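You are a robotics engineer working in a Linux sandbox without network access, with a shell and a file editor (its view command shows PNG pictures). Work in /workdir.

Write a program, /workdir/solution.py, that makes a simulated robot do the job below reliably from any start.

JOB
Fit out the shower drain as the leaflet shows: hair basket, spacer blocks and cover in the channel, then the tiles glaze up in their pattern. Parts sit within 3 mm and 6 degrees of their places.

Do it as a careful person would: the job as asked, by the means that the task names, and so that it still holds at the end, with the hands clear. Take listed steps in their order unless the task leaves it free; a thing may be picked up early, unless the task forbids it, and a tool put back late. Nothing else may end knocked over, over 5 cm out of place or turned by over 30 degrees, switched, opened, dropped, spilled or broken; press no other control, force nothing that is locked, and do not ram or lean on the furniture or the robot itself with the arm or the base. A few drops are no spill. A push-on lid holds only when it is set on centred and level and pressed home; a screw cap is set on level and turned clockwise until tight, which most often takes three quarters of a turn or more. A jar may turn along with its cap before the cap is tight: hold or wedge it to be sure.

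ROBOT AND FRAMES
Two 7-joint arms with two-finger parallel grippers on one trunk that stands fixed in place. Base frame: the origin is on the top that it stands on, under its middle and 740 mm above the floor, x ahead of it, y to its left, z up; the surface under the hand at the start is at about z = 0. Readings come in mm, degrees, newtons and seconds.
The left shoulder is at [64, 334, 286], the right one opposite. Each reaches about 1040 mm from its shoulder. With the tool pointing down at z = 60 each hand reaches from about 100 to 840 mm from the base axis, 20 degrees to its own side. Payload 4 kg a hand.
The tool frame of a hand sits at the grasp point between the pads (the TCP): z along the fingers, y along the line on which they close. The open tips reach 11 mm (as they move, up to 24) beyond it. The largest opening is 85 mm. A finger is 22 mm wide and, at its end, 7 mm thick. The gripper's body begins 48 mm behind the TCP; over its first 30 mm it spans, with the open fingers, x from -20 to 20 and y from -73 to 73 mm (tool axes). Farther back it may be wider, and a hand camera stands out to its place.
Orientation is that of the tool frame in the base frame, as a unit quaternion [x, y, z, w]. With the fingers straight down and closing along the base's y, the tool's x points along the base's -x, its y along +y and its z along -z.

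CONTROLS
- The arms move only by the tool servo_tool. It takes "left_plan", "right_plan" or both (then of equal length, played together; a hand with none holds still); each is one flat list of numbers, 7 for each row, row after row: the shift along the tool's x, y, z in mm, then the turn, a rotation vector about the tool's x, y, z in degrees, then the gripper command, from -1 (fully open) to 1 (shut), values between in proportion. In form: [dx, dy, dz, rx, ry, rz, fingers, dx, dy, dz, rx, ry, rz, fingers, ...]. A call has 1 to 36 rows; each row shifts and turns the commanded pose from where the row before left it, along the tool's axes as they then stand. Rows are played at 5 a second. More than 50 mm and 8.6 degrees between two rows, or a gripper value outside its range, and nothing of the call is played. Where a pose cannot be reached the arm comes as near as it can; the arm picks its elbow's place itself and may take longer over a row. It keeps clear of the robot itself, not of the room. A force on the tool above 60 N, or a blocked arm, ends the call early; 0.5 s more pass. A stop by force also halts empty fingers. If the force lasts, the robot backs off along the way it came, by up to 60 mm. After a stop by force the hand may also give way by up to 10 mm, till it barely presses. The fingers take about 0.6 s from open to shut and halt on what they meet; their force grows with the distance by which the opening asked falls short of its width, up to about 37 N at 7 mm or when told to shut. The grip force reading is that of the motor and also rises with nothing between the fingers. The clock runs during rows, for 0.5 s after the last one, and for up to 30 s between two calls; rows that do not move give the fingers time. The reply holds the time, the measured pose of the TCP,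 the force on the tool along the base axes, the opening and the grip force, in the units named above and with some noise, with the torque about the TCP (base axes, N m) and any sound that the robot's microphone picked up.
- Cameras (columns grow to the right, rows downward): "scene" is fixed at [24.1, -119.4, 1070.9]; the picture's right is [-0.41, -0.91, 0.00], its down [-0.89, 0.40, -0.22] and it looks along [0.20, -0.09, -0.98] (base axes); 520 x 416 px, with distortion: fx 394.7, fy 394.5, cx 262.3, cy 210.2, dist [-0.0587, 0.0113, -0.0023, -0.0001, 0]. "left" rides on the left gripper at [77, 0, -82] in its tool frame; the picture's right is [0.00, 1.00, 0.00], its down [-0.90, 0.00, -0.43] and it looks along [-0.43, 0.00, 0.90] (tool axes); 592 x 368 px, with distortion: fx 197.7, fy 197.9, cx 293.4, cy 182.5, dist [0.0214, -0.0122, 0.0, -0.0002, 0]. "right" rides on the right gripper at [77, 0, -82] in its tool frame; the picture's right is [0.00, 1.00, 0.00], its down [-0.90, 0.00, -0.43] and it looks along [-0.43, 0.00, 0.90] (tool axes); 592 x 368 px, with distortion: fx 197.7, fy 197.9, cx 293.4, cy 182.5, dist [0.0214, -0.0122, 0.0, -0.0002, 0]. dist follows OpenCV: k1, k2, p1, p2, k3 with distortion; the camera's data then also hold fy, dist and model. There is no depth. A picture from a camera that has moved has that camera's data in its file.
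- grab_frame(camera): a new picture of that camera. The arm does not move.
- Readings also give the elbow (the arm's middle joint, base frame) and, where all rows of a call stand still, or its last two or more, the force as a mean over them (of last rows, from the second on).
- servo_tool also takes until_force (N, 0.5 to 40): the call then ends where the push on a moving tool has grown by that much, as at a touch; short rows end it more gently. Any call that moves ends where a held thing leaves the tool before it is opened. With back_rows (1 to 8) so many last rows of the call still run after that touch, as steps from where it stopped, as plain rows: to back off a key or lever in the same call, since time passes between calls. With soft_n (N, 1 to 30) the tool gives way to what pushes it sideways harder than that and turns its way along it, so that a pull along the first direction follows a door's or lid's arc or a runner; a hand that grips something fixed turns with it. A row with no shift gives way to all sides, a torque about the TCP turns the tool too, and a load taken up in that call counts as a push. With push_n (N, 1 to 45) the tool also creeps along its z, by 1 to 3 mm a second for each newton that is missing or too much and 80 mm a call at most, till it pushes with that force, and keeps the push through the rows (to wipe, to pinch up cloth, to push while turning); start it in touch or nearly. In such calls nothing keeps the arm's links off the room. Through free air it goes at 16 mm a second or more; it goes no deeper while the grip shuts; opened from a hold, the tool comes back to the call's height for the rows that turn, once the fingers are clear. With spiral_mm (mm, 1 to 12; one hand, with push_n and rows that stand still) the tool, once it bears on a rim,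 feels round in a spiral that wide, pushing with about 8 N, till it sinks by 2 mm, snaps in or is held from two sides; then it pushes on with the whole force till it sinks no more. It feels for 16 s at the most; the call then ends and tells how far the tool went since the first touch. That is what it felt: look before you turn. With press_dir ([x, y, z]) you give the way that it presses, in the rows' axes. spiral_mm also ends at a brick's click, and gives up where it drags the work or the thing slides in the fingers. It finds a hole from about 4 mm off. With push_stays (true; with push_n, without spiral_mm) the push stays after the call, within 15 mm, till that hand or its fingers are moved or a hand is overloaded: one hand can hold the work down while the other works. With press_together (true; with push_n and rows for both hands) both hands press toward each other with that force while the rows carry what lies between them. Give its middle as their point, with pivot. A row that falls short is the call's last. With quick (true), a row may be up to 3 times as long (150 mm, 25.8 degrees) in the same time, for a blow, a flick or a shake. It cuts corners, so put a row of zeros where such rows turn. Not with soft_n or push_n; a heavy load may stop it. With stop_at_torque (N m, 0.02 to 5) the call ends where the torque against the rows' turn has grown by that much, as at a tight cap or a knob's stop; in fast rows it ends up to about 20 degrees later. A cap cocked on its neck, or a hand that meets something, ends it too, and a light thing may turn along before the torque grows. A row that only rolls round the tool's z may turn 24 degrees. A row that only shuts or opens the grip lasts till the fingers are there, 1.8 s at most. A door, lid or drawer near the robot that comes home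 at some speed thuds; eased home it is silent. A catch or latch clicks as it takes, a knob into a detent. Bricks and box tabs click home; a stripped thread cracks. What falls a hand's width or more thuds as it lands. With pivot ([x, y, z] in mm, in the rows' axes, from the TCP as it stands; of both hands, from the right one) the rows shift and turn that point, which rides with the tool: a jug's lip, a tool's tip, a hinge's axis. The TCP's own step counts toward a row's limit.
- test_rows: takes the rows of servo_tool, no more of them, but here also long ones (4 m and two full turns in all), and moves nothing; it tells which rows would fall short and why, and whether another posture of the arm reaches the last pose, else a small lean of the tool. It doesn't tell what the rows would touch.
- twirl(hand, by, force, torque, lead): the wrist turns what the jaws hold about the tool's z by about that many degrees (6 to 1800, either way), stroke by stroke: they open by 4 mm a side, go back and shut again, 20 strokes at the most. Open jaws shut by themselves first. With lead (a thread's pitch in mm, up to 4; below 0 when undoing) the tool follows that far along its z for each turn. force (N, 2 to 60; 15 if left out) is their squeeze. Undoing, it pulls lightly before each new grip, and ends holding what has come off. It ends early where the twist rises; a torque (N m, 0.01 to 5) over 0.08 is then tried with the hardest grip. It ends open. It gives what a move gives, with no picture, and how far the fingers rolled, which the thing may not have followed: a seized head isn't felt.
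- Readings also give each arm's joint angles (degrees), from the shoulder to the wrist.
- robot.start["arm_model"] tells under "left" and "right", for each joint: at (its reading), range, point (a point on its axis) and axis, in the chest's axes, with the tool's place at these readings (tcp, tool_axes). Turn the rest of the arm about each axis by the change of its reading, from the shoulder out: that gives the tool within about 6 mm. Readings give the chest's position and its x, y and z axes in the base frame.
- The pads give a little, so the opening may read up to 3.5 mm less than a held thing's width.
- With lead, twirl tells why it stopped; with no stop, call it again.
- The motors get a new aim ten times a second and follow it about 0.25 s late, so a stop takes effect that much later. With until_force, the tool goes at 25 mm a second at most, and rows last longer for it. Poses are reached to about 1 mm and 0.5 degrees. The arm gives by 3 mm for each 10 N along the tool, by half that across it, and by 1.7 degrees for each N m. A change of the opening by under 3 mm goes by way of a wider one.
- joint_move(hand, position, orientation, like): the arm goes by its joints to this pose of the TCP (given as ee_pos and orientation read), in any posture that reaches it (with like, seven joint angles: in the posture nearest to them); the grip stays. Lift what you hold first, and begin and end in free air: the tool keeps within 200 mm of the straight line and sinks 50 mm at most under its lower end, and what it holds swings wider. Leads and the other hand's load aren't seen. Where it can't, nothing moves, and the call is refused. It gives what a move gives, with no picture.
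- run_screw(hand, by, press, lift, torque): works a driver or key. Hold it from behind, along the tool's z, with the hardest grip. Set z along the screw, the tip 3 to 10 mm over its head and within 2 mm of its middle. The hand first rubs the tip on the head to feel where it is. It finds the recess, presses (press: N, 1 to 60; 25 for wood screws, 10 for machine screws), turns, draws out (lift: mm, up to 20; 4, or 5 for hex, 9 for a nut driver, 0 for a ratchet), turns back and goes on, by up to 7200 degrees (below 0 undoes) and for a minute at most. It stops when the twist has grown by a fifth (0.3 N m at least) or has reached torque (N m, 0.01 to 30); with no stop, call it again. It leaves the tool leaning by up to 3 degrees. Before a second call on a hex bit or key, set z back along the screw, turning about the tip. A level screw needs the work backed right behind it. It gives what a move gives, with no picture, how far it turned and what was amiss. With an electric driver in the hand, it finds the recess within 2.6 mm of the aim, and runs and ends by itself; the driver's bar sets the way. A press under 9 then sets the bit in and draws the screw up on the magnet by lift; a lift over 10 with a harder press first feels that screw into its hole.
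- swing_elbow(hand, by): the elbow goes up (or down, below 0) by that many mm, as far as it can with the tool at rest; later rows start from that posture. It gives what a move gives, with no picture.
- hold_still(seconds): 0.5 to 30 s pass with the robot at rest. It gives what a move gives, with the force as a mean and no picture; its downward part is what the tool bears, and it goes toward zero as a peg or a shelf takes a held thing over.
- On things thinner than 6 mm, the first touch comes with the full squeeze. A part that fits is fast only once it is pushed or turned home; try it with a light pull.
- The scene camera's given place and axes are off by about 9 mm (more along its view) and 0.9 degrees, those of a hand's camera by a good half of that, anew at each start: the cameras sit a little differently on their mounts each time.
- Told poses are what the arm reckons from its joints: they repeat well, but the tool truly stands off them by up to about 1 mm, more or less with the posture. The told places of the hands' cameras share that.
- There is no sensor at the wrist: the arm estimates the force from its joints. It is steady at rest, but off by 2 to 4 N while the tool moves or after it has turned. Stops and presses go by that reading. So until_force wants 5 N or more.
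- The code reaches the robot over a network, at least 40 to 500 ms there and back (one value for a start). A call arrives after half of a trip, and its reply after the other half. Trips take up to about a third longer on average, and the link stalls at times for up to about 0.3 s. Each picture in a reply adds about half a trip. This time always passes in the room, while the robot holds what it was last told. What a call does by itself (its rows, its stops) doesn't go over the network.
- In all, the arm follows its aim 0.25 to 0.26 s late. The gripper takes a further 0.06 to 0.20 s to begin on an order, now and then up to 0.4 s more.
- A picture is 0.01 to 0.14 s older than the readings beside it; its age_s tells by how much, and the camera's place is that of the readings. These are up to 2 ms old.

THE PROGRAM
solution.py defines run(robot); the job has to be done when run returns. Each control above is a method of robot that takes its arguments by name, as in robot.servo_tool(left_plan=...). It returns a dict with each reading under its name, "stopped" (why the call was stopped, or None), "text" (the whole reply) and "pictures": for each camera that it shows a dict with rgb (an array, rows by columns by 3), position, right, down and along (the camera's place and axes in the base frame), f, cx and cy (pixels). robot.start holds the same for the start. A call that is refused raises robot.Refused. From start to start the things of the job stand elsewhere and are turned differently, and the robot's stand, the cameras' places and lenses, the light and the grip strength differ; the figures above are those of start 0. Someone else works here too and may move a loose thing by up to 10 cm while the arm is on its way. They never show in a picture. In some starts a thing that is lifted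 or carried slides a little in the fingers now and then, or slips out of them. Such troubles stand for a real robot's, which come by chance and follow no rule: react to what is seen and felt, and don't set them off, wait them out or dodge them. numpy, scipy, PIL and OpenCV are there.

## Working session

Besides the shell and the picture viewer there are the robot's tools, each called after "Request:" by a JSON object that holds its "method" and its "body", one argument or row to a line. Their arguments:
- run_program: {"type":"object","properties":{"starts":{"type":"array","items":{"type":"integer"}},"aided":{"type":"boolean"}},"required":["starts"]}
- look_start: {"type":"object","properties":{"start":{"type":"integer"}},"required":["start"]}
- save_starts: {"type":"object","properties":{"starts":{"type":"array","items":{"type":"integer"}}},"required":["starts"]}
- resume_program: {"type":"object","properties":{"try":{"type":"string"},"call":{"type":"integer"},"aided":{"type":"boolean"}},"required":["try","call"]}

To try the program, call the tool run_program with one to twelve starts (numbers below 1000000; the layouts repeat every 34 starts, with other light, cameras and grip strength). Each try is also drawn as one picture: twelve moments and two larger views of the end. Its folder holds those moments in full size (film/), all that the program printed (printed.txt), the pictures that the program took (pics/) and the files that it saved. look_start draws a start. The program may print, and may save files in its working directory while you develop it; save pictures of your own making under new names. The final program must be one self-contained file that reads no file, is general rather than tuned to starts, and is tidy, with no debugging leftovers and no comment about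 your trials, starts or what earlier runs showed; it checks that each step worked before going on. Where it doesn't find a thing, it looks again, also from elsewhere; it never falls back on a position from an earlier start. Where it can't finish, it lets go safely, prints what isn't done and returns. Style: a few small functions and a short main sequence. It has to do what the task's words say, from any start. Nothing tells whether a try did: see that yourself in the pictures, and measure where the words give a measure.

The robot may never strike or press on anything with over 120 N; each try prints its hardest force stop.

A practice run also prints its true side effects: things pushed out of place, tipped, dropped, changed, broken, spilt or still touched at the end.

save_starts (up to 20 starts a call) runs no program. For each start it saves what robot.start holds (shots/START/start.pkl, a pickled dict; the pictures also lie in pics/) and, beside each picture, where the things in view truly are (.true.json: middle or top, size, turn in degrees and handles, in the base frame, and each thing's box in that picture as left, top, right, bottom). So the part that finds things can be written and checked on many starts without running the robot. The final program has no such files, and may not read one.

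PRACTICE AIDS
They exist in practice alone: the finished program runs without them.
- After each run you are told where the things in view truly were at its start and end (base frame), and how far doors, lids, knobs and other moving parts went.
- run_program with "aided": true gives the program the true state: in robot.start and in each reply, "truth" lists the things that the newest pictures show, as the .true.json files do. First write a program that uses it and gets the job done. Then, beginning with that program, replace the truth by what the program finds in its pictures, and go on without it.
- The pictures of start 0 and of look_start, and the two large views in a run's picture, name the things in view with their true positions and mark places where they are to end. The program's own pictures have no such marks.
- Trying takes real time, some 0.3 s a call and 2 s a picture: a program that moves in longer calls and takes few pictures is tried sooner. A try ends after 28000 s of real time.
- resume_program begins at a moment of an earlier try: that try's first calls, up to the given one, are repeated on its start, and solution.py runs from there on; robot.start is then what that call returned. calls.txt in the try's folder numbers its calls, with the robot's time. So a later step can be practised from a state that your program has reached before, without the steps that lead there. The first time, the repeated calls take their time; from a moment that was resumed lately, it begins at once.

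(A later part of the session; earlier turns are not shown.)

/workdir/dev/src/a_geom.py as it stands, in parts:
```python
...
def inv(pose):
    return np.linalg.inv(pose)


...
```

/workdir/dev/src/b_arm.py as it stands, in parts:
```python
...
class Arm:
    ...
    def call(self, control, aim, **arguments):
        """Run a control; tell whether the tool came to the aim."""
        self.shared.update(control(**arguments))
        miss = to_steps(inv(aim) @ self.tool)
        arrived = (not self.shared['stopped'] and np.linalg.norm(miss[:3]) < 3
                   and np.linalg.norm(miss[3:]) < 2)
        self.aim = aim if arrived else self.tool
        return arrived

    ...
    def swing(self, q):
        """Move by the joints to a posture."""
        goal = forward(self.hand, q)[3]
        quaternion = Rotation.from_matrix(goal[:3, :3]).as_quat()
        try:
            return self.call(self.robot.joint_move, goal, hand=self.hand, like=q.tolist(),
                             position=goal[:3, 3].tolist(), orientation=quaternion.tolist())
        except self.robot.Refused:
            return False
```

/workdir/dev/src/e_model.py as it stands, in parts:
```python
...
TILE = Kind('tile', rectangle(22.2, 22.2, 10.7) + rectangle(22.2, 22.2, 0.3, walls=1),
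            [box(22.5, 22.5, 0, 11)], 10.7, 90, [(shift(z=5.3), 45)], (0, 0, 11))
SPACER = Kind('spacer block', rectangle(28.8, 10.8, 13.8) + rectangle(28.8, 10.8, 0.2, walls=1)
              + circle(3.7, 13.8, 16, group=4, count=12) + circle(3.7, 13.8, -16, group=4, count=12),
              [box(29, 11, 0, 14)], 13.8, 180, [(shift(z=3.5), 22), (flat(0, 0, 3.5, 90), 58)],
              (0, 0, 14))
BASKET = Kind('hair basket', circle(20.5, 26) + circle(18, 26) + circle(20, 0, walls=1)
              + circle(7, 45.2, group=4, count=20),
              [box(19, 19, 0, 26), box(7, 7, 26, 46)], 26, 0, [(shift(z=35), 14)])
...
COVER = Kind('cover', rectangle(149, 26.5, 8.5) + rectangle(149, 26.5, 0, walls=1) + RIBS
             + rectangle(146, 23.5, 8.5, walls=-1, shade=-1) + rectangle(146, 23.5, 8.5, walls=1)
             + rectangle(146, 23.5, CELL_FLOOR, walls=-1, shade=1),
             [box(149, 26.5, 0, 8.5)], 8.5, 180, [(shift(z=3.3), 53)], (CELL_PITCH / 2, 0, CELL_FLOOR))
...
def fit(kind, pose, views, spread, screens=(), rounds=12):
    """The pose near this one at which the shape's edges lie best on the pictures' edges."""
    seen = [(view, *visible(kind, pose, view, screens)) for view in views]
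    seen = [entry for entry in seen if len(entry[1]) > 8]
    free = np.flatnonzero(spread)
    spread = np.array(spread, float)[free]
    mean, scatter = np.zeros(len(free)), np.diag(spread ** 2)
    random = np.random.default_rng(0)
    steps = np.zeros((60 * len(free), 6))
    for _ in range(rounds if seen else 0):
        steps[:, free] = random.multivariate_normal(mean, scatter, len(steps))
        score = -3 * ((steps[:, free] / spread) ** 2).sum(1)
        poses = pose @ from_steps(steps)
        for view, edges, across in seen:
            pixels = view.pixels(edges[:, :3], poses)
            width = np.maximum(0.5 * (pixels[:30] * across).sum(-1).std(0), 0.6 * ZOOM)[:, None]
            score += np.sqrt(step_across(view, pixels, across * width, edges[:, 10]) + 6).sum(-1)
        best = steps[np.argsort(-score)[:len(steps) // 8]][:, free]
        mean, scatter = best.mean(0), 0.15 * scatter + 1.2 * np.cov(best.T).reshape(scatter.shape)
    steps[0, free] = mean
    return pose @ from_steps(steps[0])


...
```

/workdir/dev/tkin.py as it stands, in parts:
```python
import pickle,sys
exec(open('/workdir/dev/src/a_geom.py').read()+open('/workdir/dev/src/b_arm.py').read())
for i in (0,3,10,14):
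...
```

```bash
cd /workdir; cat dev/src/h_act.py; cat dev/tail_debug.py; cat dev/build.sh
```

```text
# ---------------------------------------------------------------- looking closely

@dataclass
class Step:
    """A part, the thing that it goes on, and its pose on that."""
    part: Thing
    base: Thing
    seat: np.ndarray
    tolerance: float = 4.5      # a part in a hole, on pins or in a cell cannot be far off
    felt: bool = False          # whether the part was felt to go right down

    @property
    def target(self):
        return self.base.pose @ self.seat

    @property
    def done(self):
        error = inv(self.target) @ self.part.pose
        swing = 120 * abs(error[1, 0]) if self.part.kind is COVER else 0
        return self.felt and np.linalg.norm(error[:3, 3]) + swing < self.tolerance


def recognise(scene, thing, views, spread):
    """Correct a thing's pose by a narrow or a wide fit; tell whether the pictures bear it out."""
    kind, screens = thing.shape, scene.solids(thing)
    poses = [fit(kind, thing.pose, views, widen * spread, screens) for widen in (1, 2.5)]
    beliefs = [belief(kind, pose, views, screens, groups=1) for pose in poses]
    best = np.argmax(np.multiply(beliefs, [match(kind, pose, views, screens) for pose in poses]))
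    if beliefs[best] > POSSIBLE:
        thing.pose = poses[best]
    return beliefs[best] > POSSIBLE


def look_round(scene, centre, sides, distances, hands=tuple(SIDE)):
    """Pictures of a place from several sides."""
    yaw, tilt, distance = np.reshape(np.meshgrid(np.arange(0, 360, 30), (0, -20, 20), distances),
                                     (3, -1))
    tools = shift(*centre) @ pointing_down(yaw, tilt) @ shift(-30, 0, -distance)
    solids = scene.tall() + [box(2000, 2000, -100, LOW_THINGS + 10)]
    costs = np.array([awkwardness(scene, hand, tools[None], WIDE_OPEN, solids) for hand in hands])
    costs += abs(tilt) / 20 + distance / 200
    views = []
    for _ in range(sides):
        hand, k = np.unravel_index(costs.argmin(), costs.shape)
        arm = scene.arms[hands[hand]]
        if costs.min() < np.inf and scene.park(scene.arms[other(arm.hand)]):
            arm.fingers(WIDE_OPEN)
            if scene.move(arm, tools[k]):
                views.append(scene.look(arm))
        alike = np.cos(np.radians(yaw - yaw[k]))
        costs += 2 * alike + 100 * (alike > 0.4)
        costs[hand] -= 1
    return views


def gauge(scene, thing, hand):
    """Measure the channel or cover at both ends; the hands' reckonings differ a little."""
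    views = []
    for side in (1, -1):
        places = apply(thing.pose, [(side * x, 0, thing.kind.level) for x in (120, 80, 40, 0)])
        looks = (look_round(scene, place, 2, (80, 130), [hand]) for place in places)
        views += next(filter(None, looks), [])
    if not recognise(scene, thing, views, thing.kind.spread(1.5)):
        raise Trouble(f'the {thing.name} is not where it was')
    thing.gauged[hand] = thing.pose
    return views


def search(scene, step, views, seated, astray):
    """The likeliest pose of a part: flat on the table or, if asked, in its seat or astray."""
    part, screens = step.part, scene.solids()
    kind, twins = part.kind, scene.every(part.kind, part.colour)
    for view in views:
        view.uncover(scene.tall() + [solid for twin in twins for solid in twin.solids])
    found = candidates(scene, kind, views, REACH, kind.spread(2))
    if seated:
        pose = fit(kind, step.target, views, kind.spread(1.5), screens)
        sure = belief(kind, pose, views, screens, groups=1 if kind is BASKET else 3)
        found.append((sure, Thing(kind, pose, colour_of(kind, pose, views, screens))))
    corners = scene.every(CHANNEL)[0].points[:, :2]
    on_channel = np.c_[corners.min(0) - 40, corners.max(0) + 40].ravel()
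    for area, z in [(REACH, 3)] + [(on_channel, z) for z in (46, 55, 65, 75)] if astray else ():
        found += [(sure - 0.05, thing) for sure, thing
                  in candidates(scene, kind, views, area, kind.spread(3, 4, 3), z, most=6)]
    found = [(sure, thing.pose) for sure, thing in found
             if sure > LIKELY and thing.colour == part.colour and stands_free(scene, thing)]
    return max(found, key=lambda entry: entry[0], default=(0, None))[1]


def find_again(scene, step):
    """Look for a part round its last known place, over the whole table and round its seat."""
    part = step.part
    scene.things.remove(part)
    views = look_round(scene, part.pose[:3, 3], 3, (170, 250))
    pose = search(scene, step, views, step.felt, False)
    if pose is None:
        views += overview(scene, OFFSETS[0])
        pose = search(scene, step, views, step.felt, False)
    if pose is None:
        views = look_round(scene, step.target[:3, 3], 4, (110, 190)) + views
        pose = search(scene, step, views, True, True)
    if pose is None:
        pose = search(scene, step, overview(scene, OFFSETS[1]) + views[:4], True, True)
    scene.things.append(part)
    if pose is None:
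        raise Trouble(f'the {part.name} is nowhere to be seen')
    part.pose = pose
    part.gauged.clear()


# ---------------------------------------------------------------- handling the parts

NUDGES = [(0, 0), (1.2, 0), (-1.2, 0), (0, 1.2), (0, -1.2),
          (1.3, 1.3), (-1.3, -1.3), (1.3, -1.3), (-1.3, 1.3), (2.4, 0), (-2.4, 0)]
ENTRY = {BASKET: 34, SPACER: 10, COVER: 2, TILE: 4.5}       # the depth of each part's seat
SLIDE = 1.8                                                 # the least slide that the camera tells


def holding(arm, way):
    return way.width - 5 < arm.opening < way.width + 4


def withdraw(arm, way):
    """Lift the hand clear of all that lies about."""
    tips = arm.tool @ shift(z=tip_reach(arm.opening))
    arm.slide(way.lift(max(HOVER_Z + 6 - tips[2, 3], 1)) @ arm.tool, 15)


def approach(scene, arm, part, way):
    """Come down to just over a part, and look at it twice on the way."""
    part.pose = way.start
    arm.fingers(way.width and way.width + PLAY)
    scene.travel(arm, way.lift(headroom(part.pose)) @ part.pose @ way.hold)
    for height in (22, 9):
        view = scene.look(arm)
        hidden = any(solid.hides(view.camera[:3, 3], part.points).mean() > 0.3 for solid in POST)
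        if not (hidden or recognise(scene, part, [view], part.kind.close_spread(1.5))):
            raise Trouble(f'the {part.name} is not where it was')
        if not arm.steer(way.lift(height) @ part.pose @ way.hold, 5, until_force=10):
            raise Trouble(f'the way down to the {part.name} is blocked')


def drag(scene, arm, part, way):
    """Press on a part with the shut fingers and slide it along the table."""
    stroke = way.goal @ inv(way.start)
    approach(scene, arm, part, way)
    arm.steer(way.lift(-3) @ part.pose @ way.hold, 2, until_force=5)
    arm.slide(stroke @ arm.tool, 4, push_n=7, press_dir=(-arm.tool[2, :3]).tolist())
    part.pose = stroke @ part.pose
    withdraw(arm, way)
    if not recognise(scene, part, [scene.look(arm)], part.kind.spread(4)):
        raise Trouble(f'the {part.name} did not follow the fingers')


def pick_up(scene, arm, part, way):
    """Grip a part and lift it; gives its pose in the tool's frame."""
    approach(scene, arm, part, way)
    if not arm.steer(part.pose @ way.hold, 3, until_force=7):
        raise Trouble(f'the fingers do not get round the {part.name}')
    arm.fingers(way.width - 10)
    offset = from_steps(way.slack * to_steps(way.hold @ inv(arm.tool) @ part.pose))
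    if holding(arm, way):
        arm.slide(shift(z=headroom(part.pose)) @ arm.tool, 15)
    else:
        arm.fingers(way.width + PLAY)
    if not holding(arm, way):
        raise Trouble(f'the {part.name} is not in the fingers')
    return inv(way.hold) @ offset


def check_grip(scene, arm, part, way, in_hand):
    """The held part's pose in the tool's frame as the camera shows it: it may have slid down."""
    views, part.pose = [scene.look(arm)], arm.tool @ in_hand
    spread = part.kind.close_spread(0.5) * way.slack
    sunk = fit(part.shape, part.pose, views, spread + (0, 0, SLIDE, 0, 0, 0))
    slid = sunk[2, 3] < part.pose[2, 3] - SLIDE
    part.pose = sunk if slid else fit(part.shape, part.pose, views, spread)
    return inv(arm.tool) @ part.pose


def lower(arm, pose, entry):
    """Lower the tool gently to a pose; tell how far above it the tool was held up."""
    for height, pace in ((entry + 10, 4), (entry + 1.5, 2), (-2, 1.3)):
        if not arm.steer(shift(z=height) @ pose, pace, until_force=5):
            break
    return arm.tool[2, 3] - pose[2, 3]


def put_down(scene, arm, step, way, in_hand):
    """Bring a held part over its goal and feel it down into place."""
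    part, base = step.part, step.base
    seat, entry = inv(base.pose) @ way.goal, ENTRY[part.kind] if way.final else 0
    base.pose = base.gauged.get(arm.hand, base.pose)
    part.pose = arm.tool @ in_hand
    arrived = scene.move(arm, shift(z=headroom(way.goal)) @ base.pose @ seat @ inv(in_hand), part)
    if not (arrived and holding(arm, way)):
        raise Trouble(f'the {part.name} did not come over its place')
    in_hand = check_grip(scene, arm, part, way, in_hand)
    for nudge in NUDGES if way.final else NUDGES[:3]:
        held_up = lower(arm, base.pose @ seat @ shift(*nudge) @ inv(in_hand), entry)
        part.pose = arm.tool @ in_hand
        if not holding(arm, way):
            break
        if held_up < (1.1 if way.final else 8):
            part.pose = flat(*part.pose[:2, 3], way.goal[2, 3], yaw_of(part.pose))
            return
        if base.kind is COVER:
            base.gauged.clear()     # a tile that bears on it may push it along
        arm.slide(shift(z=max(entry + 10 - held_up, 3)) @ arm.tool, 4)
    raise Trouble(f'the {part.name} does not go down into its place')


def let_go(arm, way):
    """Ease off, open the fingers a little and rise."""
    arm.slide(arm.tool)
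    arm.fingers(way.width + 8)
    arm.slide(shift(z=25) @ arm.tool, 6)


def put_back(scene, arm, part, way, in_hand, origin):
    """Set a held part down where it was taken from."""
    arm.slide(shift(z=headroom(arm.tool @ in_hand)) @ arm.tool, 10)
    part.pose = arm.tool @ in_hand
    scene.move(arm, shift(z=headroom(origin)) @ origin @ inv(in_hand), part)
    drop = (arm.tool @ in_hand)[2, 3] - origin[2, 3]
    arm.slide(shift(z=-drop - 2) @ arm.tool, 4, until_force=6)
    let_go(arm, way)


def carry_over(scene, arm, step, way):
    """Take a part to the way's goal; if it will not go there, put it back."""
    part = step.part
    in_hand = pick_up(scene, arm, part, way)
    origin, step.felt = part.pose, False
    part.gauged.clear()
    try:
        put_down(scene, arm, step, way, in_hand)
    except Trouble:
        if holding(arm, way):
            put_back(scene, arm, part, way, in_hand, origin)
        part.pose = origin
        raise
    let_go(arm, way)
    step.felt = way.final
    if not recognise(scene, part, [scene.look(arm)], part.kind.close_spread(0.7)):
        raise Trouble(f'the {part.name} is not seen where it was put')


# ---------------------------------------------------------------- the job

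def leaflet_steps(scene):
    """The steps in the leaflet's order."""
    channel, cover = scene.every(CHANNEL)[0], scene.every(COVER)[0]
    steps = [Step(scene.every(BASKET)[0], channel, shift(z=BASKET_Z))]
    steps += [Step(spacer, channel, flat(side * PIN_X, 0, FLOOR_Z, 90))
              for spacer, side in zip(scene.every(SPACER, 'orange'), (1, -1))]
    steps += [Step(cover, channel, shift(z=COVER_Z), tolerance=1.1)]
    steps += [Step(tile, cover, shift(side * (rank + 0.5) * CELL_PITCH, 0, CELL_FLOOR))
              for rank, colour in enumerate(PATTERN)
              for tile, side in zip(scene.every(TILE, colour), (1, -1))]
    return steps


def advance(scene, step, way):
    """Carry out one planned move of a part."""
    arm = scene.arms[way.hand]
    try:
        if way.width:
            carry_over(scene, arm, step, way)
        else:
            drag(scene, arm, step.part, way)
    finally:
        withdraw(arm, way)
    if way.final and step.part.kind is COVER:
        gauge(scene, step.part, way.hand)
        step.tolerance += 0.3


def fit_in(scene, step):
    """Bring a part to its seat, whatever it takes in grips, drags and fresh looks."""
    doubt = 0
    for _ in range(24):
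        if step.done:
            return
        way = plan(scene, step.part, step.target, doubt)
        ungauged = [thing for thing in (step.base, step.part) if way.final
                    and thing.kind in (CHANNEL, COVER) and way.hand not in thing.gauged]
        try:
            for thing in ungauged:
                gauge(scene, thing, way.hand)
            if not ungauged:
                advance(scene, step, way)
        except Trouble:
            doubt += 1
            find_again(scene, step)
    if not step.done:
        raise Trouble(f'the {step.part.name} does not sit in its place')


def inspect(scene, steps):
    """Look over the tiled cover and set right what is amiss."""
    cover, *tiling = [step for step in steps if step.part.kind in (COVER, TILE)]
    hand = max(cover.base.gauged)
    views = gauge(scene, cover.part, hand)
    cover.base.pose, cover.tolerance = cover.base.gauged[hand], 2.2
    for step in tiling:
        if not recognise(scene, step.part, views, TILE.spread(1)):
            find_again(scene, step)
    for step in [cover] + tiling:
        fit_in(scene, step)


def run(robot):
    scene, steps = Scene(robot), []
    try:
        survey(scene)
        steps = leaflet_steps(scene)
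        for step in steps:
            fit_in(scene, step)
            if step.part.kind is TILE:
                step.base.tiled.append(step.seat)
        inspect(scene, steps)
    except Trouble as trouble:
        undone = ', '.join(step.part.name for step in steps if not step.felt) or 'the check'
        print(f'Stopped: {trouble}. Not done: {undone if steps else "the whole job"}.')
    for arm in scene.arms.values():
        scene.park(arm)


# ================================================================ dev hooks
import pickle, time, traceback
np.set_printoptions(precision=2, suppress=True, linewidth=200)
LOG = []; STATE = {}
def P6(T): return '(%.1f %.1f %.1f | %.1f)' % (*T[:3, 3], yaw_of(T))
def T_(): return '%6.1f' % STATE['scene'].shared['t']
_Scene_init = Scene.__init__
def _init(self, robot): _Scene_init(self, robot); STATE['scene'] = self
Scene.__init__ = _init
_View_init = View.__init__
def _vinit(self, arm, picture, blockers):
    _View_init(self, arm, picture, blockers); sc = STATE['scene']; self.number = len(LOG)
    LOG.append(dict(hand=arm.hand, pic=picture, shared={k: v for k, v in sc.shared.items() if k not in ('pictures', 'truth', 'text')}, mount=arm.mount.copy(),
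                    truth=sc.shared.get('truth'), things=[(t.kind.name, t.colour, t.pose.copy()) for t in sc.things], fits=[]))
View.__init__ = _vinit
def note(scene, thing, view, before, ok):
    LOG[view.number]['fits'].append((thing.kind.name, before, thing.pose.copy(), ok, None, [(t.kind.name, t.pose.copy()) for t in scene.things if t is not thing]))
_look = Scene.look
def _slook(self, arm):
    robot = self.robot
    class Spy:
        def grab_frame(_, **k):
            r = robot.grab_frame(**k); self.shared['truth'] = r.get('truth'); return r
    self.robot = Spy()
    try: return _look(self, arm)
    finally: self.robot = robot
Scene.look = _slook
_recognise = recognise
def recognise(scene, thing, views, *a, **k):
    before = thing.pose.copy(); ok = _recognise(scene, thing, views, *a, **k)
    s = support(thing.kind, thing.pose, views, scene.solids(thing))
    print(T_(), ' v' + ','.join(str(v.number) for v in views), views and views[0].arm.hand[0], thing.name, ok, P6(thing.pose), 'd', to_steps(inv(before) @ thing.pose)[[0, 1, 5]], s, truth(thing.name, thing.pose))
    for v in views: note(scene, thing, v, before, ok)
    return ok
_put_down = put_down
def truth(name, near):
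    tr = [t for t in STATE['scene'].shared.get('truth') or [] if name.split()[-1] in t['name'] and 'leaflet' not in t['name']]
    tr = sorted(tr, key=lambda t: np.linalg.norm(np.array(t['centre']) - near[:3, 3]))
    return '' if not tr else 'TRUE %s %s %s' % (tr[0]['centre'], tr[0]['yaw'], 'tilt %s' % tr[0].get('tilt'))
def put_down(scene, arm, step, way, in_hand):
    STATE.update(step=step, way=way, in_hand=in_hand, g=step.base.gauged.get(arm.hand, step.base.pose), n=0, seat=inv(step.base.pose) @ way.goal)
    _put_down(scene, arm, step, way, in_hand)
_lower = lower
def lower(arm, pose, entry):
    step, way, g = STATE['step'], STATE['way'], STATE['g']; part = step.part
    if STATE['n'] == 0:
        STATE['held'] = inv(arm.tool) @ part.pose
        LOG[-1]['fits'].append((part.kind.name, arm.tool @ STATE['in_hand'], part.pose.copy(), True, None, []))
        print(T_(), ' v%d' % (len(LOG) - 1), 'held', part.name, P6(part.pose), 'dx', (inv(STATE['in_hand']) @ STATE['held'])[:3, 3], truth(part.name, part.pose))
    STATE['n'] += 1
    up = _lower(arm, pose, entry)
    at = arm.tool @ STATE['held']; S = STATE['seat']; side = np.sign((inv(g @ S) @ arm.tool @ arm.mount)[:2, 3].round(-2) + 0)
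    print(T_(), 'TRY', STATE['n'], arm.hand[0], part.name, 'up %.1f' % up, 'gauge', to_steps(inv(g @ S) @ at)[[0, 1, 5]], 'cam', side, 'cell %.0f' % (inv(g @ S) @ g)[0, 3])
    return up
_call = Arm.call
def _acall(self, control, aim, **arguments):
    ok = _call(self, control, aim, **arguments); sh = self.shared
    if 'position' not in arguments or not ok:
        print(T_(), '   ', self.hand[0], 'ok ' if ok else 'NO ', self.tool[:3, 3], 'miss', self.tool[:3, 3] - aim[:3, 3], 'op %.1f' % self.opening, 'F', self.reading('wrist_force'), (sh['stopped'] or '')[:90], 'G' if 'until_force' in arguments else '')
    return ok
Arm.call = _acall
_plan = plan
def plan(scene, part, target, doubt):
    c = _plan(scene, part, target, doubt)
    print(T_(), 'PLAN', part.name, P6(part.pose), '->', P6(c.goal), c.hand, 'tilt %.0f lean %.0f cost %.1f' % (np.degrees(np.arcsin(-c.hold[2, 0])), np.degrees(np.arccos(min(1,-c.hold[2, 2]))), c.cost), getattr(c, 'width', ''), getattr(c, 'final', ''), 'doubt', doubt)
    return c
_survey = survey
def survey(scene):
    _survey(scene); print(T_(), 'surveyed', len(LOG))
    for t in scene.things: print('found', t.name, P6(t.pose))
_Trouble_init = Trouble.__init__
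def _tinit(self, *a): _Trouble_init(self, *a); print(T_(), 'TROUBLE', *a)
Trouble.__init__ = _tinit
_done = Step.done.fget
def done(self):
    ok = _done(self); e = inv(self.target) @ self.part.pose
    if np.linalg.norm(e[:3, 3]) < 20: print(T_(), 'SEAT', self.part.name, ok, e[:3, 3], 'yaw %.1f tip %.1f' % ((yaw_of(e) + 45) % 90 - 45, np.degrees(np.arccos(min(1, e[2, 2])))))
    return ok
Step.done = property(done)
_find_again = find_again
def find_again(scene, step):
    _find_again(scene, step); part = step.part; print(T_(), 'FOUND', part.name, P6(part.pose), part.pose[2, :3])
_route = route
def route(hand, a, b, *r):
    t = time.process_time(); w = _route(hand, a, b, *r)
    if w is None or len(w) > 3: print(T_(), 'ROUTE', hand, w and len(w), forward(hand, a)[3][:3, 3], forward(hand, b)[3][:3, 3], '%.1fs' % (time.process_time() - t))
    return w
_swing = Arm.swing
def _sw(self, q):
    ok = _swing(self, q)
    if not ok: print(T_(), 'SWINGFAIL', self.hand, self.joints, q, forward(self.hand, q)[3][:3, 3])
    return ok
Arm.swing = _sw
import builtins, io
LINES = []
def print(*a):
    f = io.StringIO(); builtins.print(*a, file=f); LINES.append(f.getvalue())
_run = run
def run(robot):
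    try: _run(robot)
    except Exception: print('CRASH', traceback.format_exc()[-900:])
    finally:
        pickle.dump(LOG, open('full.pkl', 'wb'))
        sc = STATE['scene']
        if sc.every(CHANNEL): print('channel', P6(sc.every(CHANNEL)[0].pose), 'views', len(LOG), 't', T_())
        open('dbg.txt', 'w').write(''.join(LINES))
        builtins.print(''.join(l for l in LINES if any(k in l for k in ('TROUBLE', 'CRASH', 'Stopped', 'views')))[:400])
#!/bin/bash
cd /workdir; cat dev/src/*.py "$@" > solution.py; python3 -c "import ast;ast.parse(open('solution.py').read())"; wc -l solution.py
```

```bash
cd /workdir; python3 - <<'E'
p='dev/src/e_model.py'
s=open(p).read()
s=s.replace("""    free = np.flatnonzero(spread)
    spread = np.array""","""    free = np.flatnonzero(spread)
    if not (seen and len(free)):
        return pose
    spread = np.array""")
s=s.replace("for _ in range(rounds if seen else 0):","for _ in range(rounds):")
open(p,'w').write(s)
E
grep -v '^ *[0-9.]*     [lr] ' runs/015_start316/dbg.txt | cut -c1-200 | sed -n 12,80p; cat dev/t40.py
```

```text
found white tile (22.2 -122.8 0.0 | 5.3)
found blue tile (337.1 -5.9 0.0 | -36.7)
found blue tile (436.2 -27.9 0.0 | 13.5)
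  76.0 PLAN hair basket (239.9 0.8 0.0 | -0.1) -> (194.6 -383.1 12.0 | 90.0) left tilt -10 lean 10 cost 1.7 14 True doubt 0
 144.1  v11,12,13,14 l channel True (194.8 -382.7 0.0 | -90.0) d [-0.4   0.18  0.09] [0.81 0.74 0.64 0.76 0.9 ] 
 144.1 PLAN hair basket (239.9 0.8 0.0 | -0.1) -> (194.8 -382.7 12.0 | 90.0) left tilt -10 lean 10 cost 1.7 14 True doubt 0
 156.6  v15 l hair basket True (239.8 1.7 0.0 | 119.9) d [ 0.79 -0.37 -0.  ] [0.86 0.84 0.81 0.91 0.92] TRUE [240.0, 1.0, 23.0] 42.0 tilt 0
 160.6  v16 l hair basket True (240.1 1.9 0.0 | 119.9) d [-0.04 -0.36 -0.  ] [0.8  0.75 0.79 0.75 0.92] TRUE [240.0, 1.0, 23.0] 42.0 tilt 0
 172.4  v17 held hair basket (194.8 -382.6 100.0 | 90.2) dx [ 0.19  0.   -0.  ] TRUE [195.0, -383.0, 124.0] 12.0 tilt 0
 183.9 TRY 1 l hair basket up -0.1 gauge [-0.54 -0.01 -0.29] cam [-1.  0.] cell 0
 187.8  v18 l hair basket True (194.7 -383.3 12.0 | 89.8) d [-0.07  0.12  0.  ] [ nan  nan  nan  nan 0.88] TRUE [195.0, -384.0, 35.0] 12.0 tilt 0
 189.3 SEAT hair basket True [ 0.61 -0.11  0.  ] yaw -0.3 tip 0.0
 189.3 PLAN orange spacer block (56.3 -427.9 0.0 | -8.3) -> (290.0 -120.0 0.0 | -135.0) right tilt 31 lean 31 cost 9.4 58 False doubt 0
 205.0  v19 r orange spacer block True (56.5 -427.0 0.0 | -8.6) d [ 0.06  0.92 -0.24] [0.88 0.91 0.81 0.84 0.93] TRUE [57.0, -428.0, 7.0] -99.0 tilt 0
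 209.1  v20 r orange spacer block True (56.4 -427.3 0.0 | -7.9) d [-0.01 -0.24  0.7 ] [0.88 0.86 0.75 0.88 0.89] TRUE [57.0, -428.0, 7.0] -99.0 tilt 0
 227.8  v21 held orange spacer block (289.5 -120.6 97.2 | -134.8) dx [ 0.   -0.09 -2.3 ] TRUE [289.0, -120.0, 105.0] 135.0 tilt 2
 236.1 TRY 1 r orange spacer block up 0.0 gauge [-0.29  0.17 -0.21] cam [ 0. -1.] cell 253
 240.0  v22 r orange spacer block True (290.4 -120.1 0.0 | -135.6) d [ 0.1   0.16 -0.4 ] [0.75 0.94 0.75 0.92 0.93] TRUE [290.0, -120.0, 7.0] 135.0 tilt 0
 241.9 PLAN orange spacer block (290.4 -120.1 0.0 | -135.6) -> (194.9 -492.7 46.0 | -180.0) right tilt 10 lean 10 cost 2.1 22 True doubt 0
 286.8  v23,24,25,26 r channel True (194.9 -383.3 0.0 | -90.0) d [ 0.58  0.11 -0.  ] [0.92 0.67 0.74 0.65 0.91] 
 286.8 PLAN orange spacer block (290.4 -120.1 0.0 | -135.6) -> (195.0 -493.3 46.0 | -180.0) right tilt 10 lean 10 cost 2.1 22 True doubt 0
 294.7  v27 r orange spacer block True (289.7 -119.8 0.0 | -135.4) d [ 0.27 -0.64  0.17] [0.88 0.88 0.92 0.85 0.93] TRUE [290.0, -120.0, 7.0] 135.0 tilt 0
 298.8  v28 r orange spacer block True (289.7 -119.6 0.0 | -135.4) d [-0.17 -0.16  0.04] [0.81 0.79 0.92 0.79 0.93] TRUE [290.0, -120.0, 7.0] 135.0 tilt 0
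 310.7  v29 held orange spacer block (194.6 -493.6 99.9 | -180.0) dx [-0. -0.  0.] TRUE [195.0, -494.0, 107.0] 90.0 tilt 0
 318.1 TRY 1 r orange spacer block up 0.3 gauge [0.18 0.34 0.04] cam [-1.  0.] cell 0
 322.1  v30 r orange spacer block True (194.8 -493.6 46.0 | 179.7) d [ 0.02  0.02 -0.38] [0.88 0.91 0.88 0.94 0.93] TRUE [195.0, -494.0, 53.0] 90.0 tilt 0
 323.4 SEAT orange spacer block True [-0.2  -0.36  0.  ] yaw -0.3 tip 0.0
 323.4 PLAN orange spacer block (156.1 -12.2 0.0 | -73.6) -> (194.8 -273.3 46.0 | -180.0) left tilt 0 lean 0 cost 1.9 22 True doubt 0
 336.2  v31 l orange spacer block True (156.5 -11.8 0.0 | 106.7) d [ 0.24 -0.48  0.22] [0.69 0.88 0.85 0.88 0.93] TRUE [156.0, -12.0, 7.0] 17.0 tilt 0
 340.3  v32 l orange spacer block True (156.4 -11.9 0.0 | 106.5) d [-0.04  0.13 -0.17] [0.75 0.91 0.81 0.91 0.93] TRUE [156.0, -12.0, 7.0] 17.0 tilt 0
 352.2  v33 held orange spacer block (195.1 -272.9 97.3 | -179.8) dx [-0.29 -0.   -2.91] TRUE [195.0, -273.0, 103.0] 90.0 tilt 0
 358.9 TRY 1 l orange spacer block up 1.3 gauge [-0.26 -0.37  0.18] cam [-1.  0.] cell -0
 365.6 TRY 2 l orange spacer block up 1.8 gauge [ 0.24 -0.   -0.39] cam [-1.  0.] cell -0
 372.8 TRY 3 l orange spacer block up 1.5 gauge [-0.86 -0.41  0.18] cam [-1.  0.] cell -0
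 378.9 TRY 4 l orange spacer block up 8.5 gauge [0.34 1.09 0.07] cam [-1.  0.] cell -0
 385.5 TRY 5 l orange spacer block up 1.3 gauge [ 0.1  -0.7  -0.28] cam [-1.  0.] cell -0
 391.1 TRY 6 l orange spacer block up 9.1 gauge [ 1.38  1.79 -0.05] cam [-1.  0.] cell -0
 397.7 TRY 7 l orange spacer block up 1.5 gauge [-1.04 -0.74 -0.05] cam [-1.  0.] cell -0
 403.5 TRY 8 l orange spacer block up 9.3 gauge [ 1.38 -1.51 -0.05] cam [-1.  0.] cell -0
 409.1 TRY 9 l orange spacer block up 8.7 gauge [-1.02  1.54 -0.05] cam [-1.  0.] cell -0
 414.4 TRY 10 l orange spacer block up 9.6 gauge [ 2.13  0.73 -0.05] cam [-1.  0.] cell -0
 421.5 TRY 11 l orange spacer block up 1.2 gauge [-1.46  0.6  -0.05] cam [-1.  0.] cell -0
 423.1 TROUBLE the orange spacer block does not go down into its place
 479.4 FOUND orange spacer block (156.3 -11.3 0.0 | -73.6) [0. 0. 1.]
 479.4 PLAN orange spacer block (156.3 -11.3 0.0 | -73.6) -> (194.7 -272.7 46.0 | -180.0) left tilt 10 lean 10 cost 2.4 22 True doubt 1
 492.6  v37 l orange spacer block True (156.4 -10.9 0.0 | 106.3) d [ 0.35 -0.25 -0.08] [0.75 0.91 0.85 0.91 0.93] TRUE [156.0, -11.0, 7.0] 16.0 tilt 0
 496.6  v38 l orange spacer block True (156.3 -11.1 0.0 | 106.4) d [-0.18  0.16  0.09] [0.88 0.91 0.81 0.82 0.93] TRUE [156.0, -11.0, 7.0] 16.0 tilt 0
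 507.1  v39 held orange spacer block (193.4 -272.9 99.9 | 179.9) dx [ 0.81 -0.   -0.  ] TRUE [194.0, -273.0, 107.0] 90.0 tilt 0
 514.3 TRY 1 l orange spacer block up -0.1 gauge [ 0.08  0.44 -0.28] cam [-1.  0.] cell -0
 518.4  v40 l orange spacer block True (193.9 -272.7 46.0 | 179.7) d [ 0.77 -0.41 -0.1 ] [0.88 0.88 0.88 0.91 0.93] TRUE [194.0, -273.0, 53.0] 90.0 tilt 0
 519.7 SEAT orange spacer block True [-0.84 -0.02  0.  ] yaw -0.4 tip 0.0
 519.7 PLAN cover (320.9 -452.2 0.0 | 75.0) -> (194.8 -382.7 60.0 | 90.0) left tilt -31 lean 31 cost 6.5 53 True doubt 0
 562.5  v41,42,43,44 l cover True (321.2 -451.3 0.0 | 74.9) d [ 0.95 -0.06 -0.03] [0.77 0.56 0.94 0.69  nan] TRUE [321.0, -452.0, 4.0] 75.0 tilt 0
 562.5 PLAN cover (321.2 -451.3 0.0 | 74.9) -> (194.8 -382.7 60.0 | 90.0) left tilt -31 lean 31 cost 6.5 53 True doubt 0
 571.0  v45 l cover True (321.1 -451.3 0.0 | 74.9) d [-0.    0.18 -0.06] [ nan 0.45 0.85 0.96  nan] TRUE [321.0, -452.0, 4.0] 75.0 tilt 0
 575.2  v46 l cover True (321.2 -451.3 0.0 | 74.8) d [ 0.   -0.1  -0.05] [ nan 0.59 0.95 0.7   nan] TRUE [321.0, -452.0, 4.0] 75.0 tilt 0
CRASH 305, in carry_over
    put_down(scene, arm, step, way, in_hand)
    ~~~~~~~~^^^^^^^^^^^^^^^^^^^^^^^^^^^^^^^^
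  File "solution.py", line 1439, in put_down
    _put_down(scene, arm, step, way, in_hand)
    ~~~~~~~~~^^^^^^^^^^^^^^^^^^^^^^^^^^^^^^^^
  File "solution.py", line 1266, in put_down
    in_hand = check_grip(scene, arm, part, way, in_hand)
  File "solution.py", line 1245, in check_grip
    part.pose = sunk if slid else fit(part.shape, part.pose, views, spread)
                                  ~~~^^^^^^^^^^^^^^^^^^^^^^^^^^^^^^^^^^^^^^
  File "solution.py", line 598, in fit
    steps[:, free] = random.multivariate_normal(mean, scatter, len(steps))
exec(open('/workdir/dev/load.py').read())
import re
for f in sorted(glob.glob('/workdir/runs/012*/dbg.txt')):
    st=int(f.split('start')[1].split('/')[0]); tr=truth_of(st); jet={22:(594,237),29:(594,237)}.get(st%34) or [t for t in tr if t['name']=='jet leaflet'][0]['centre']; C=np.array(jet[:2])-(299,620)
    o='%3d %s '%(st,C); n=0
    for l in open(f):
        m=re.search(r'TRY (\d+)',l)
        if m: n=m[1]
        m=re.search(r' ([lr]) channel True \(([-\d.]+) ([-\d.]+)',l)
        if m: o+=' G%s(%.1f %.1f)'%(m[1],float(m[2])-C[0],float(m[3])-C[1])
        m=re.search(r'orange spacer block True \(([-\d.]+) ([-\d.]+) 46.0.*TRUE \[([-\d.]+), ([-\d.]+)',l)
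        if m: o+=' S%s(%.1f %.1f | %.0f %.0f)'%(n,float(m[1])-C[0],float(m[2])-C[1],float(m[3])-C[0],float(m[4])-C[1])
    print(o)
```

```bash
cd /workdir; python3 - <<'E'
p='dev/src/b_arm.py'
s=open(p).read()
s=s.replace("""        self.shared.update(control(**arguments))
        miss""","""        try:
            self.shared.update(control(**arguments))
        except self.robot.Refused:
            return False
        miss""")
s=s.replace("""        try:
            return self.call(self.robot.joint_move, goal, hand=self.hand, like=q.tolist(),
                             position=goal[:3, 3].tolist(), orientation=quaternion.tolist())
        except self.robot.Refused:
            return False
""","""        return self.call(self.robot.joint_move, goal, hand=self.hand, like=q.tolist(),
                         position=goal[:3, 3].tolist(), orientation=quaternion.tolist())
""")
open(p,'w').write(s)
p='dev/src/h_act.py'
s=open(p).read()
s=s.replace("""ENTRY = {BASKET: 34, SPACER: 10, COVER: 2, TILE: 4.5}       # the depth of each part's seat
SLIDE = 1.8                                                 # the least slide that the camera tells
""","""# The depth of each part's seat, and the height over its floor under which the part must be in it.
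ENTRY = {BASKET: (34, 4), SPACER: (10, 4), COVER: (2, 1.1), TILE: (4.5, 1.1)}
SLIDE = 1.8         # the least slide in the fingers that the camera tells
""")
s=s.replace("""    seat, entry = inv(base.pose) @ way.goal, ENTRY[part.kind] if way.final else 0
""","""    seat, (entry, home) = inv(base.pose) @ way.goal, ENTRY[part.kind] if way.final else (0, 8)
""")
s=s.replace("if held_up < (1.1 if way.final else 8):","if held_up < home:")
open(p,'w').write(s)
E
dev/build.sh dev/tail_debug.py; sed -i 's/runs\/012/runs\/015/' dev/t40.py; python3 dev/t40.py; cat dev/load.py
```

```text
1507 solution.py
102 [ 295. -483.]  Gr(0.1 -0.3) S1(0.1 -110.5 | 0 -110) S1(1.0 109.8 | 1 110)
175 [ 195. -183.]  Gr(0.1 0.2) Gl(-0.4 -0.5) S1(-0.9 -110.9 | 0 -110) S1(-0.3 109.1 | 0 109)
316 [ 195. -383.]  Gl(-0.2 0.3) Gr(-0.1 -0.3) S1(-0.2 -110.6 | 0 -111) S1(-1.1 110.3 | -1 110)
403 [ 295 -383]  Gl(0.3 0.1) Gr(-0.1 -0.4) S1(-0.5 -109.7 | 0 -110) S1(0.3 109.8 | 1 110)
433 [ 295. -383.]  Gl(-0.3 0.1) Gr(0.2 -0.1) S1(-0.1 -110.0 | 0 -109) S1(-0.8 110.6 | -1 110)
480 [ 295. -483.]  Gr(-0.2 -0.4) S1(-0.4 -110.0 | 0 -110) S1(0.5 109.9 | 1 110)
 50 [ 295. -383.]  Gr(-0.5 -0.2) S1(-0.8 -110.1 | 0 -110) Gl(0.1 0.3) S1(0.3 110.2 | 0 110)
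530 [ 245. -433.]  Gr(0.8 -0.5) S1(-0.5 -110.1 | -1 -109) Gl(-0.3 0.5) S1(-0.6 110.2 | -1 110)
570 [ 295. -483.]  Gr(-0.6 -0.2) S1(-0.1 -110.7 | 0 -110) S1(0.6 109.7 | 1 110)
611 [ 295. -383.]  Gr(0.4 -0.1) S1(0.7 -109.3 | 0 -110) Gl(-0.8 -1.2) S1(-0.6 108.6 | 1 109)
633 [ 295. -383.]  Gl(0.4 0.2) Gr(0.0 -0.2) S1(0.1 -110.1 | 0 -110) S1(-0.3 111.0 | 0 111)
659 [ 295. -483.]  Gr(-0.2 0.3) S1(0.5 -109.6 | 1 -110) S1(0.0 110.6 | 1 110)
import pickle,sys,glob,json,time
sys.path.insert(0,'/workdir/dev')
from view import sheet
exec(''.join(open(f).read() for f in sorted(glob.glob('/workdir/dev/src/*.py'))))
def truth_of(i):
    th={}
    for c in ('scene','left','right'):
        for t in json.load(open(f'/workdir/shots/{i%34}/pics/000_{c}.true.json'))['things']: th[(t['name'],tuple(t['centre']))]=t
    return list(th.values())
def load_survey(path):
    log=pickle.load(open(path,'rb')); shared=dict(log[0][2]); arms={h:Arm(None,h,shared) for h in SIDE}; V=[]
    for h,pic,sh,tr in log:
        shared.update(sh)
        V.append(View(arms[h],pic,POST+arm_solids(h,arms[h].joints)[:2]+arm_solids(other(h),arms[other(h)].joints)))
    return arms,V
def draw(view,items,crop=None,mask=True,screens=()):
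    im=view.rgb.copy()
    if mask: im[view.open==0]=im[view.open==0]//2+np.uint8([60,0,60])
    for kind,pose in items:
        e,_=visible(kind,pose,view,screens)
        if len(e):
            for p in view.pixels(apply(pose,e[:,:3])): cv2.circle(im,(int(p[0]*16),int(p[1]*16)),10,(255,0,0) if kind is not SPACER else (0,0,255),-1,cv2.LINE_AA,4)
    return im[::-1,::-1]
np.set_printoptions(precision=2,suppress=True,linewidth=200)
def survey_of(st):
    import os
    arms,V=load_survey(sorted(glob.glob(f'/workdir/runs/*_start{st}/log.pkl'))[-1]); f=f'/workdir/dev/mount{st}.pkl'
    if not os.path.exists(f):
        for h in SIDE: calibrate(arms[h],[v for v in V if v.arm.hand==h])
        pickle.dump({h:arms[h].mount for h in SIDE},open(f,'wb'))
    m=pickle.load(open(f,'rb'))
    for h in SIDE: arms[h].mount=m[h]
    for v in V: v.uncover([])
    return arms,V
KINDS={k.name:k for k in (TILE,SPACER,BASKET,COVER,CHANNEL,LEAFLET)}
def load_full(run):
    log=pickle.load(open(f'/workdir/runs/{run}/full.pkl','rb')); shared=dict(log[0]['shared']); V=[]; arms={}
    for h in SIDE:
        e=[e for e in log if e['hand']==h][0]; shared.update(e['shared']); shared['pictures']={h:e['pic']}; arms[h]=Arm(None,h,shared)
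    for e in log:
        shared.update(e['shared']); h=e['hand']
        v=View(arms[h],e['pic'],POST+arm_solids(h,arms[h].joints)[:2]+arm_solids(other(h),arms[other(h)].joints)); v.entry=e; V.append(v)
        if np.ndim(e['mount'])==2: arms[h].mount=e['mount']
    for v in V: v.uncover([s for k,c,p in v.entry['things'] if k=='leaflet' for s in Thing(LEAFLET,p).solids])
    return arms,V
def show_fits(v,crop=None):
    im=v.rgb.copy(); im[v.open==0]=im[v.open==0]//2+np.uint8([40,0,40])
    for name,before,after,ok,a,others in v.entry['fits']:
        sc=[s for k,p in others for s in Thing(KINDS[k],p).solids]
        e,_=visible(KINDS[name],after,v,sc)
        if len(e):
            for p in v.pixels(apply(after,e[:,:3])): cv2.circle(im,(int(p[0]*16),int(p[1]*16)),14,(255,0,0) if ok else (255,0,255),-1,cv2.LINE_AA,4)
    im=np.ascontiguousarray(im[::-1,::-1]); 
    return im if crop is None else im[crop[0]:crop[1],crop[2]:crop[3]]
def plot(xs,curves,title='',w=260,h=220,lo=0,hi=255,marks=()):
    im=np.full((h,w,3),255,np.uint8); X=lambda x:(x-xs[0])/(xs[-1]-xs[0])*(w-1)
    for x in range(int(np.ceil(xs[0])),int(xs[-1])+1):
        cv2.line(im,(int(X(x)),0),(int(X(x)),h),(150,150,150) if x%5==0 else (228,228,228))
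        if x%5==0: cv2.putText(im,str(x),(int(X(x))+1,h-4),0,.4,(0,0,0))
    for m in marks: cv2.line(im,(int(X(m)),15),(int(X(m)),h-15),(255,0,255))
    for c,col in zip(curves,[(220,0,0),(0,150,0),(0,0,220),(0,0,0)]):
        cv2.polylines(im,[np.int32(np.c_[X(xs),h-1-(np.array(c)-lo)/(hi-lo)*(h-1)]*16)],False,col,1,cv2.LINE_AA,4)
    cv2.putText(im,title,(3,12),0,.42,(0,0,0)); cv2.rectangle(im,(0,0),(w-1,h-1),(0,0,0)); return im
```

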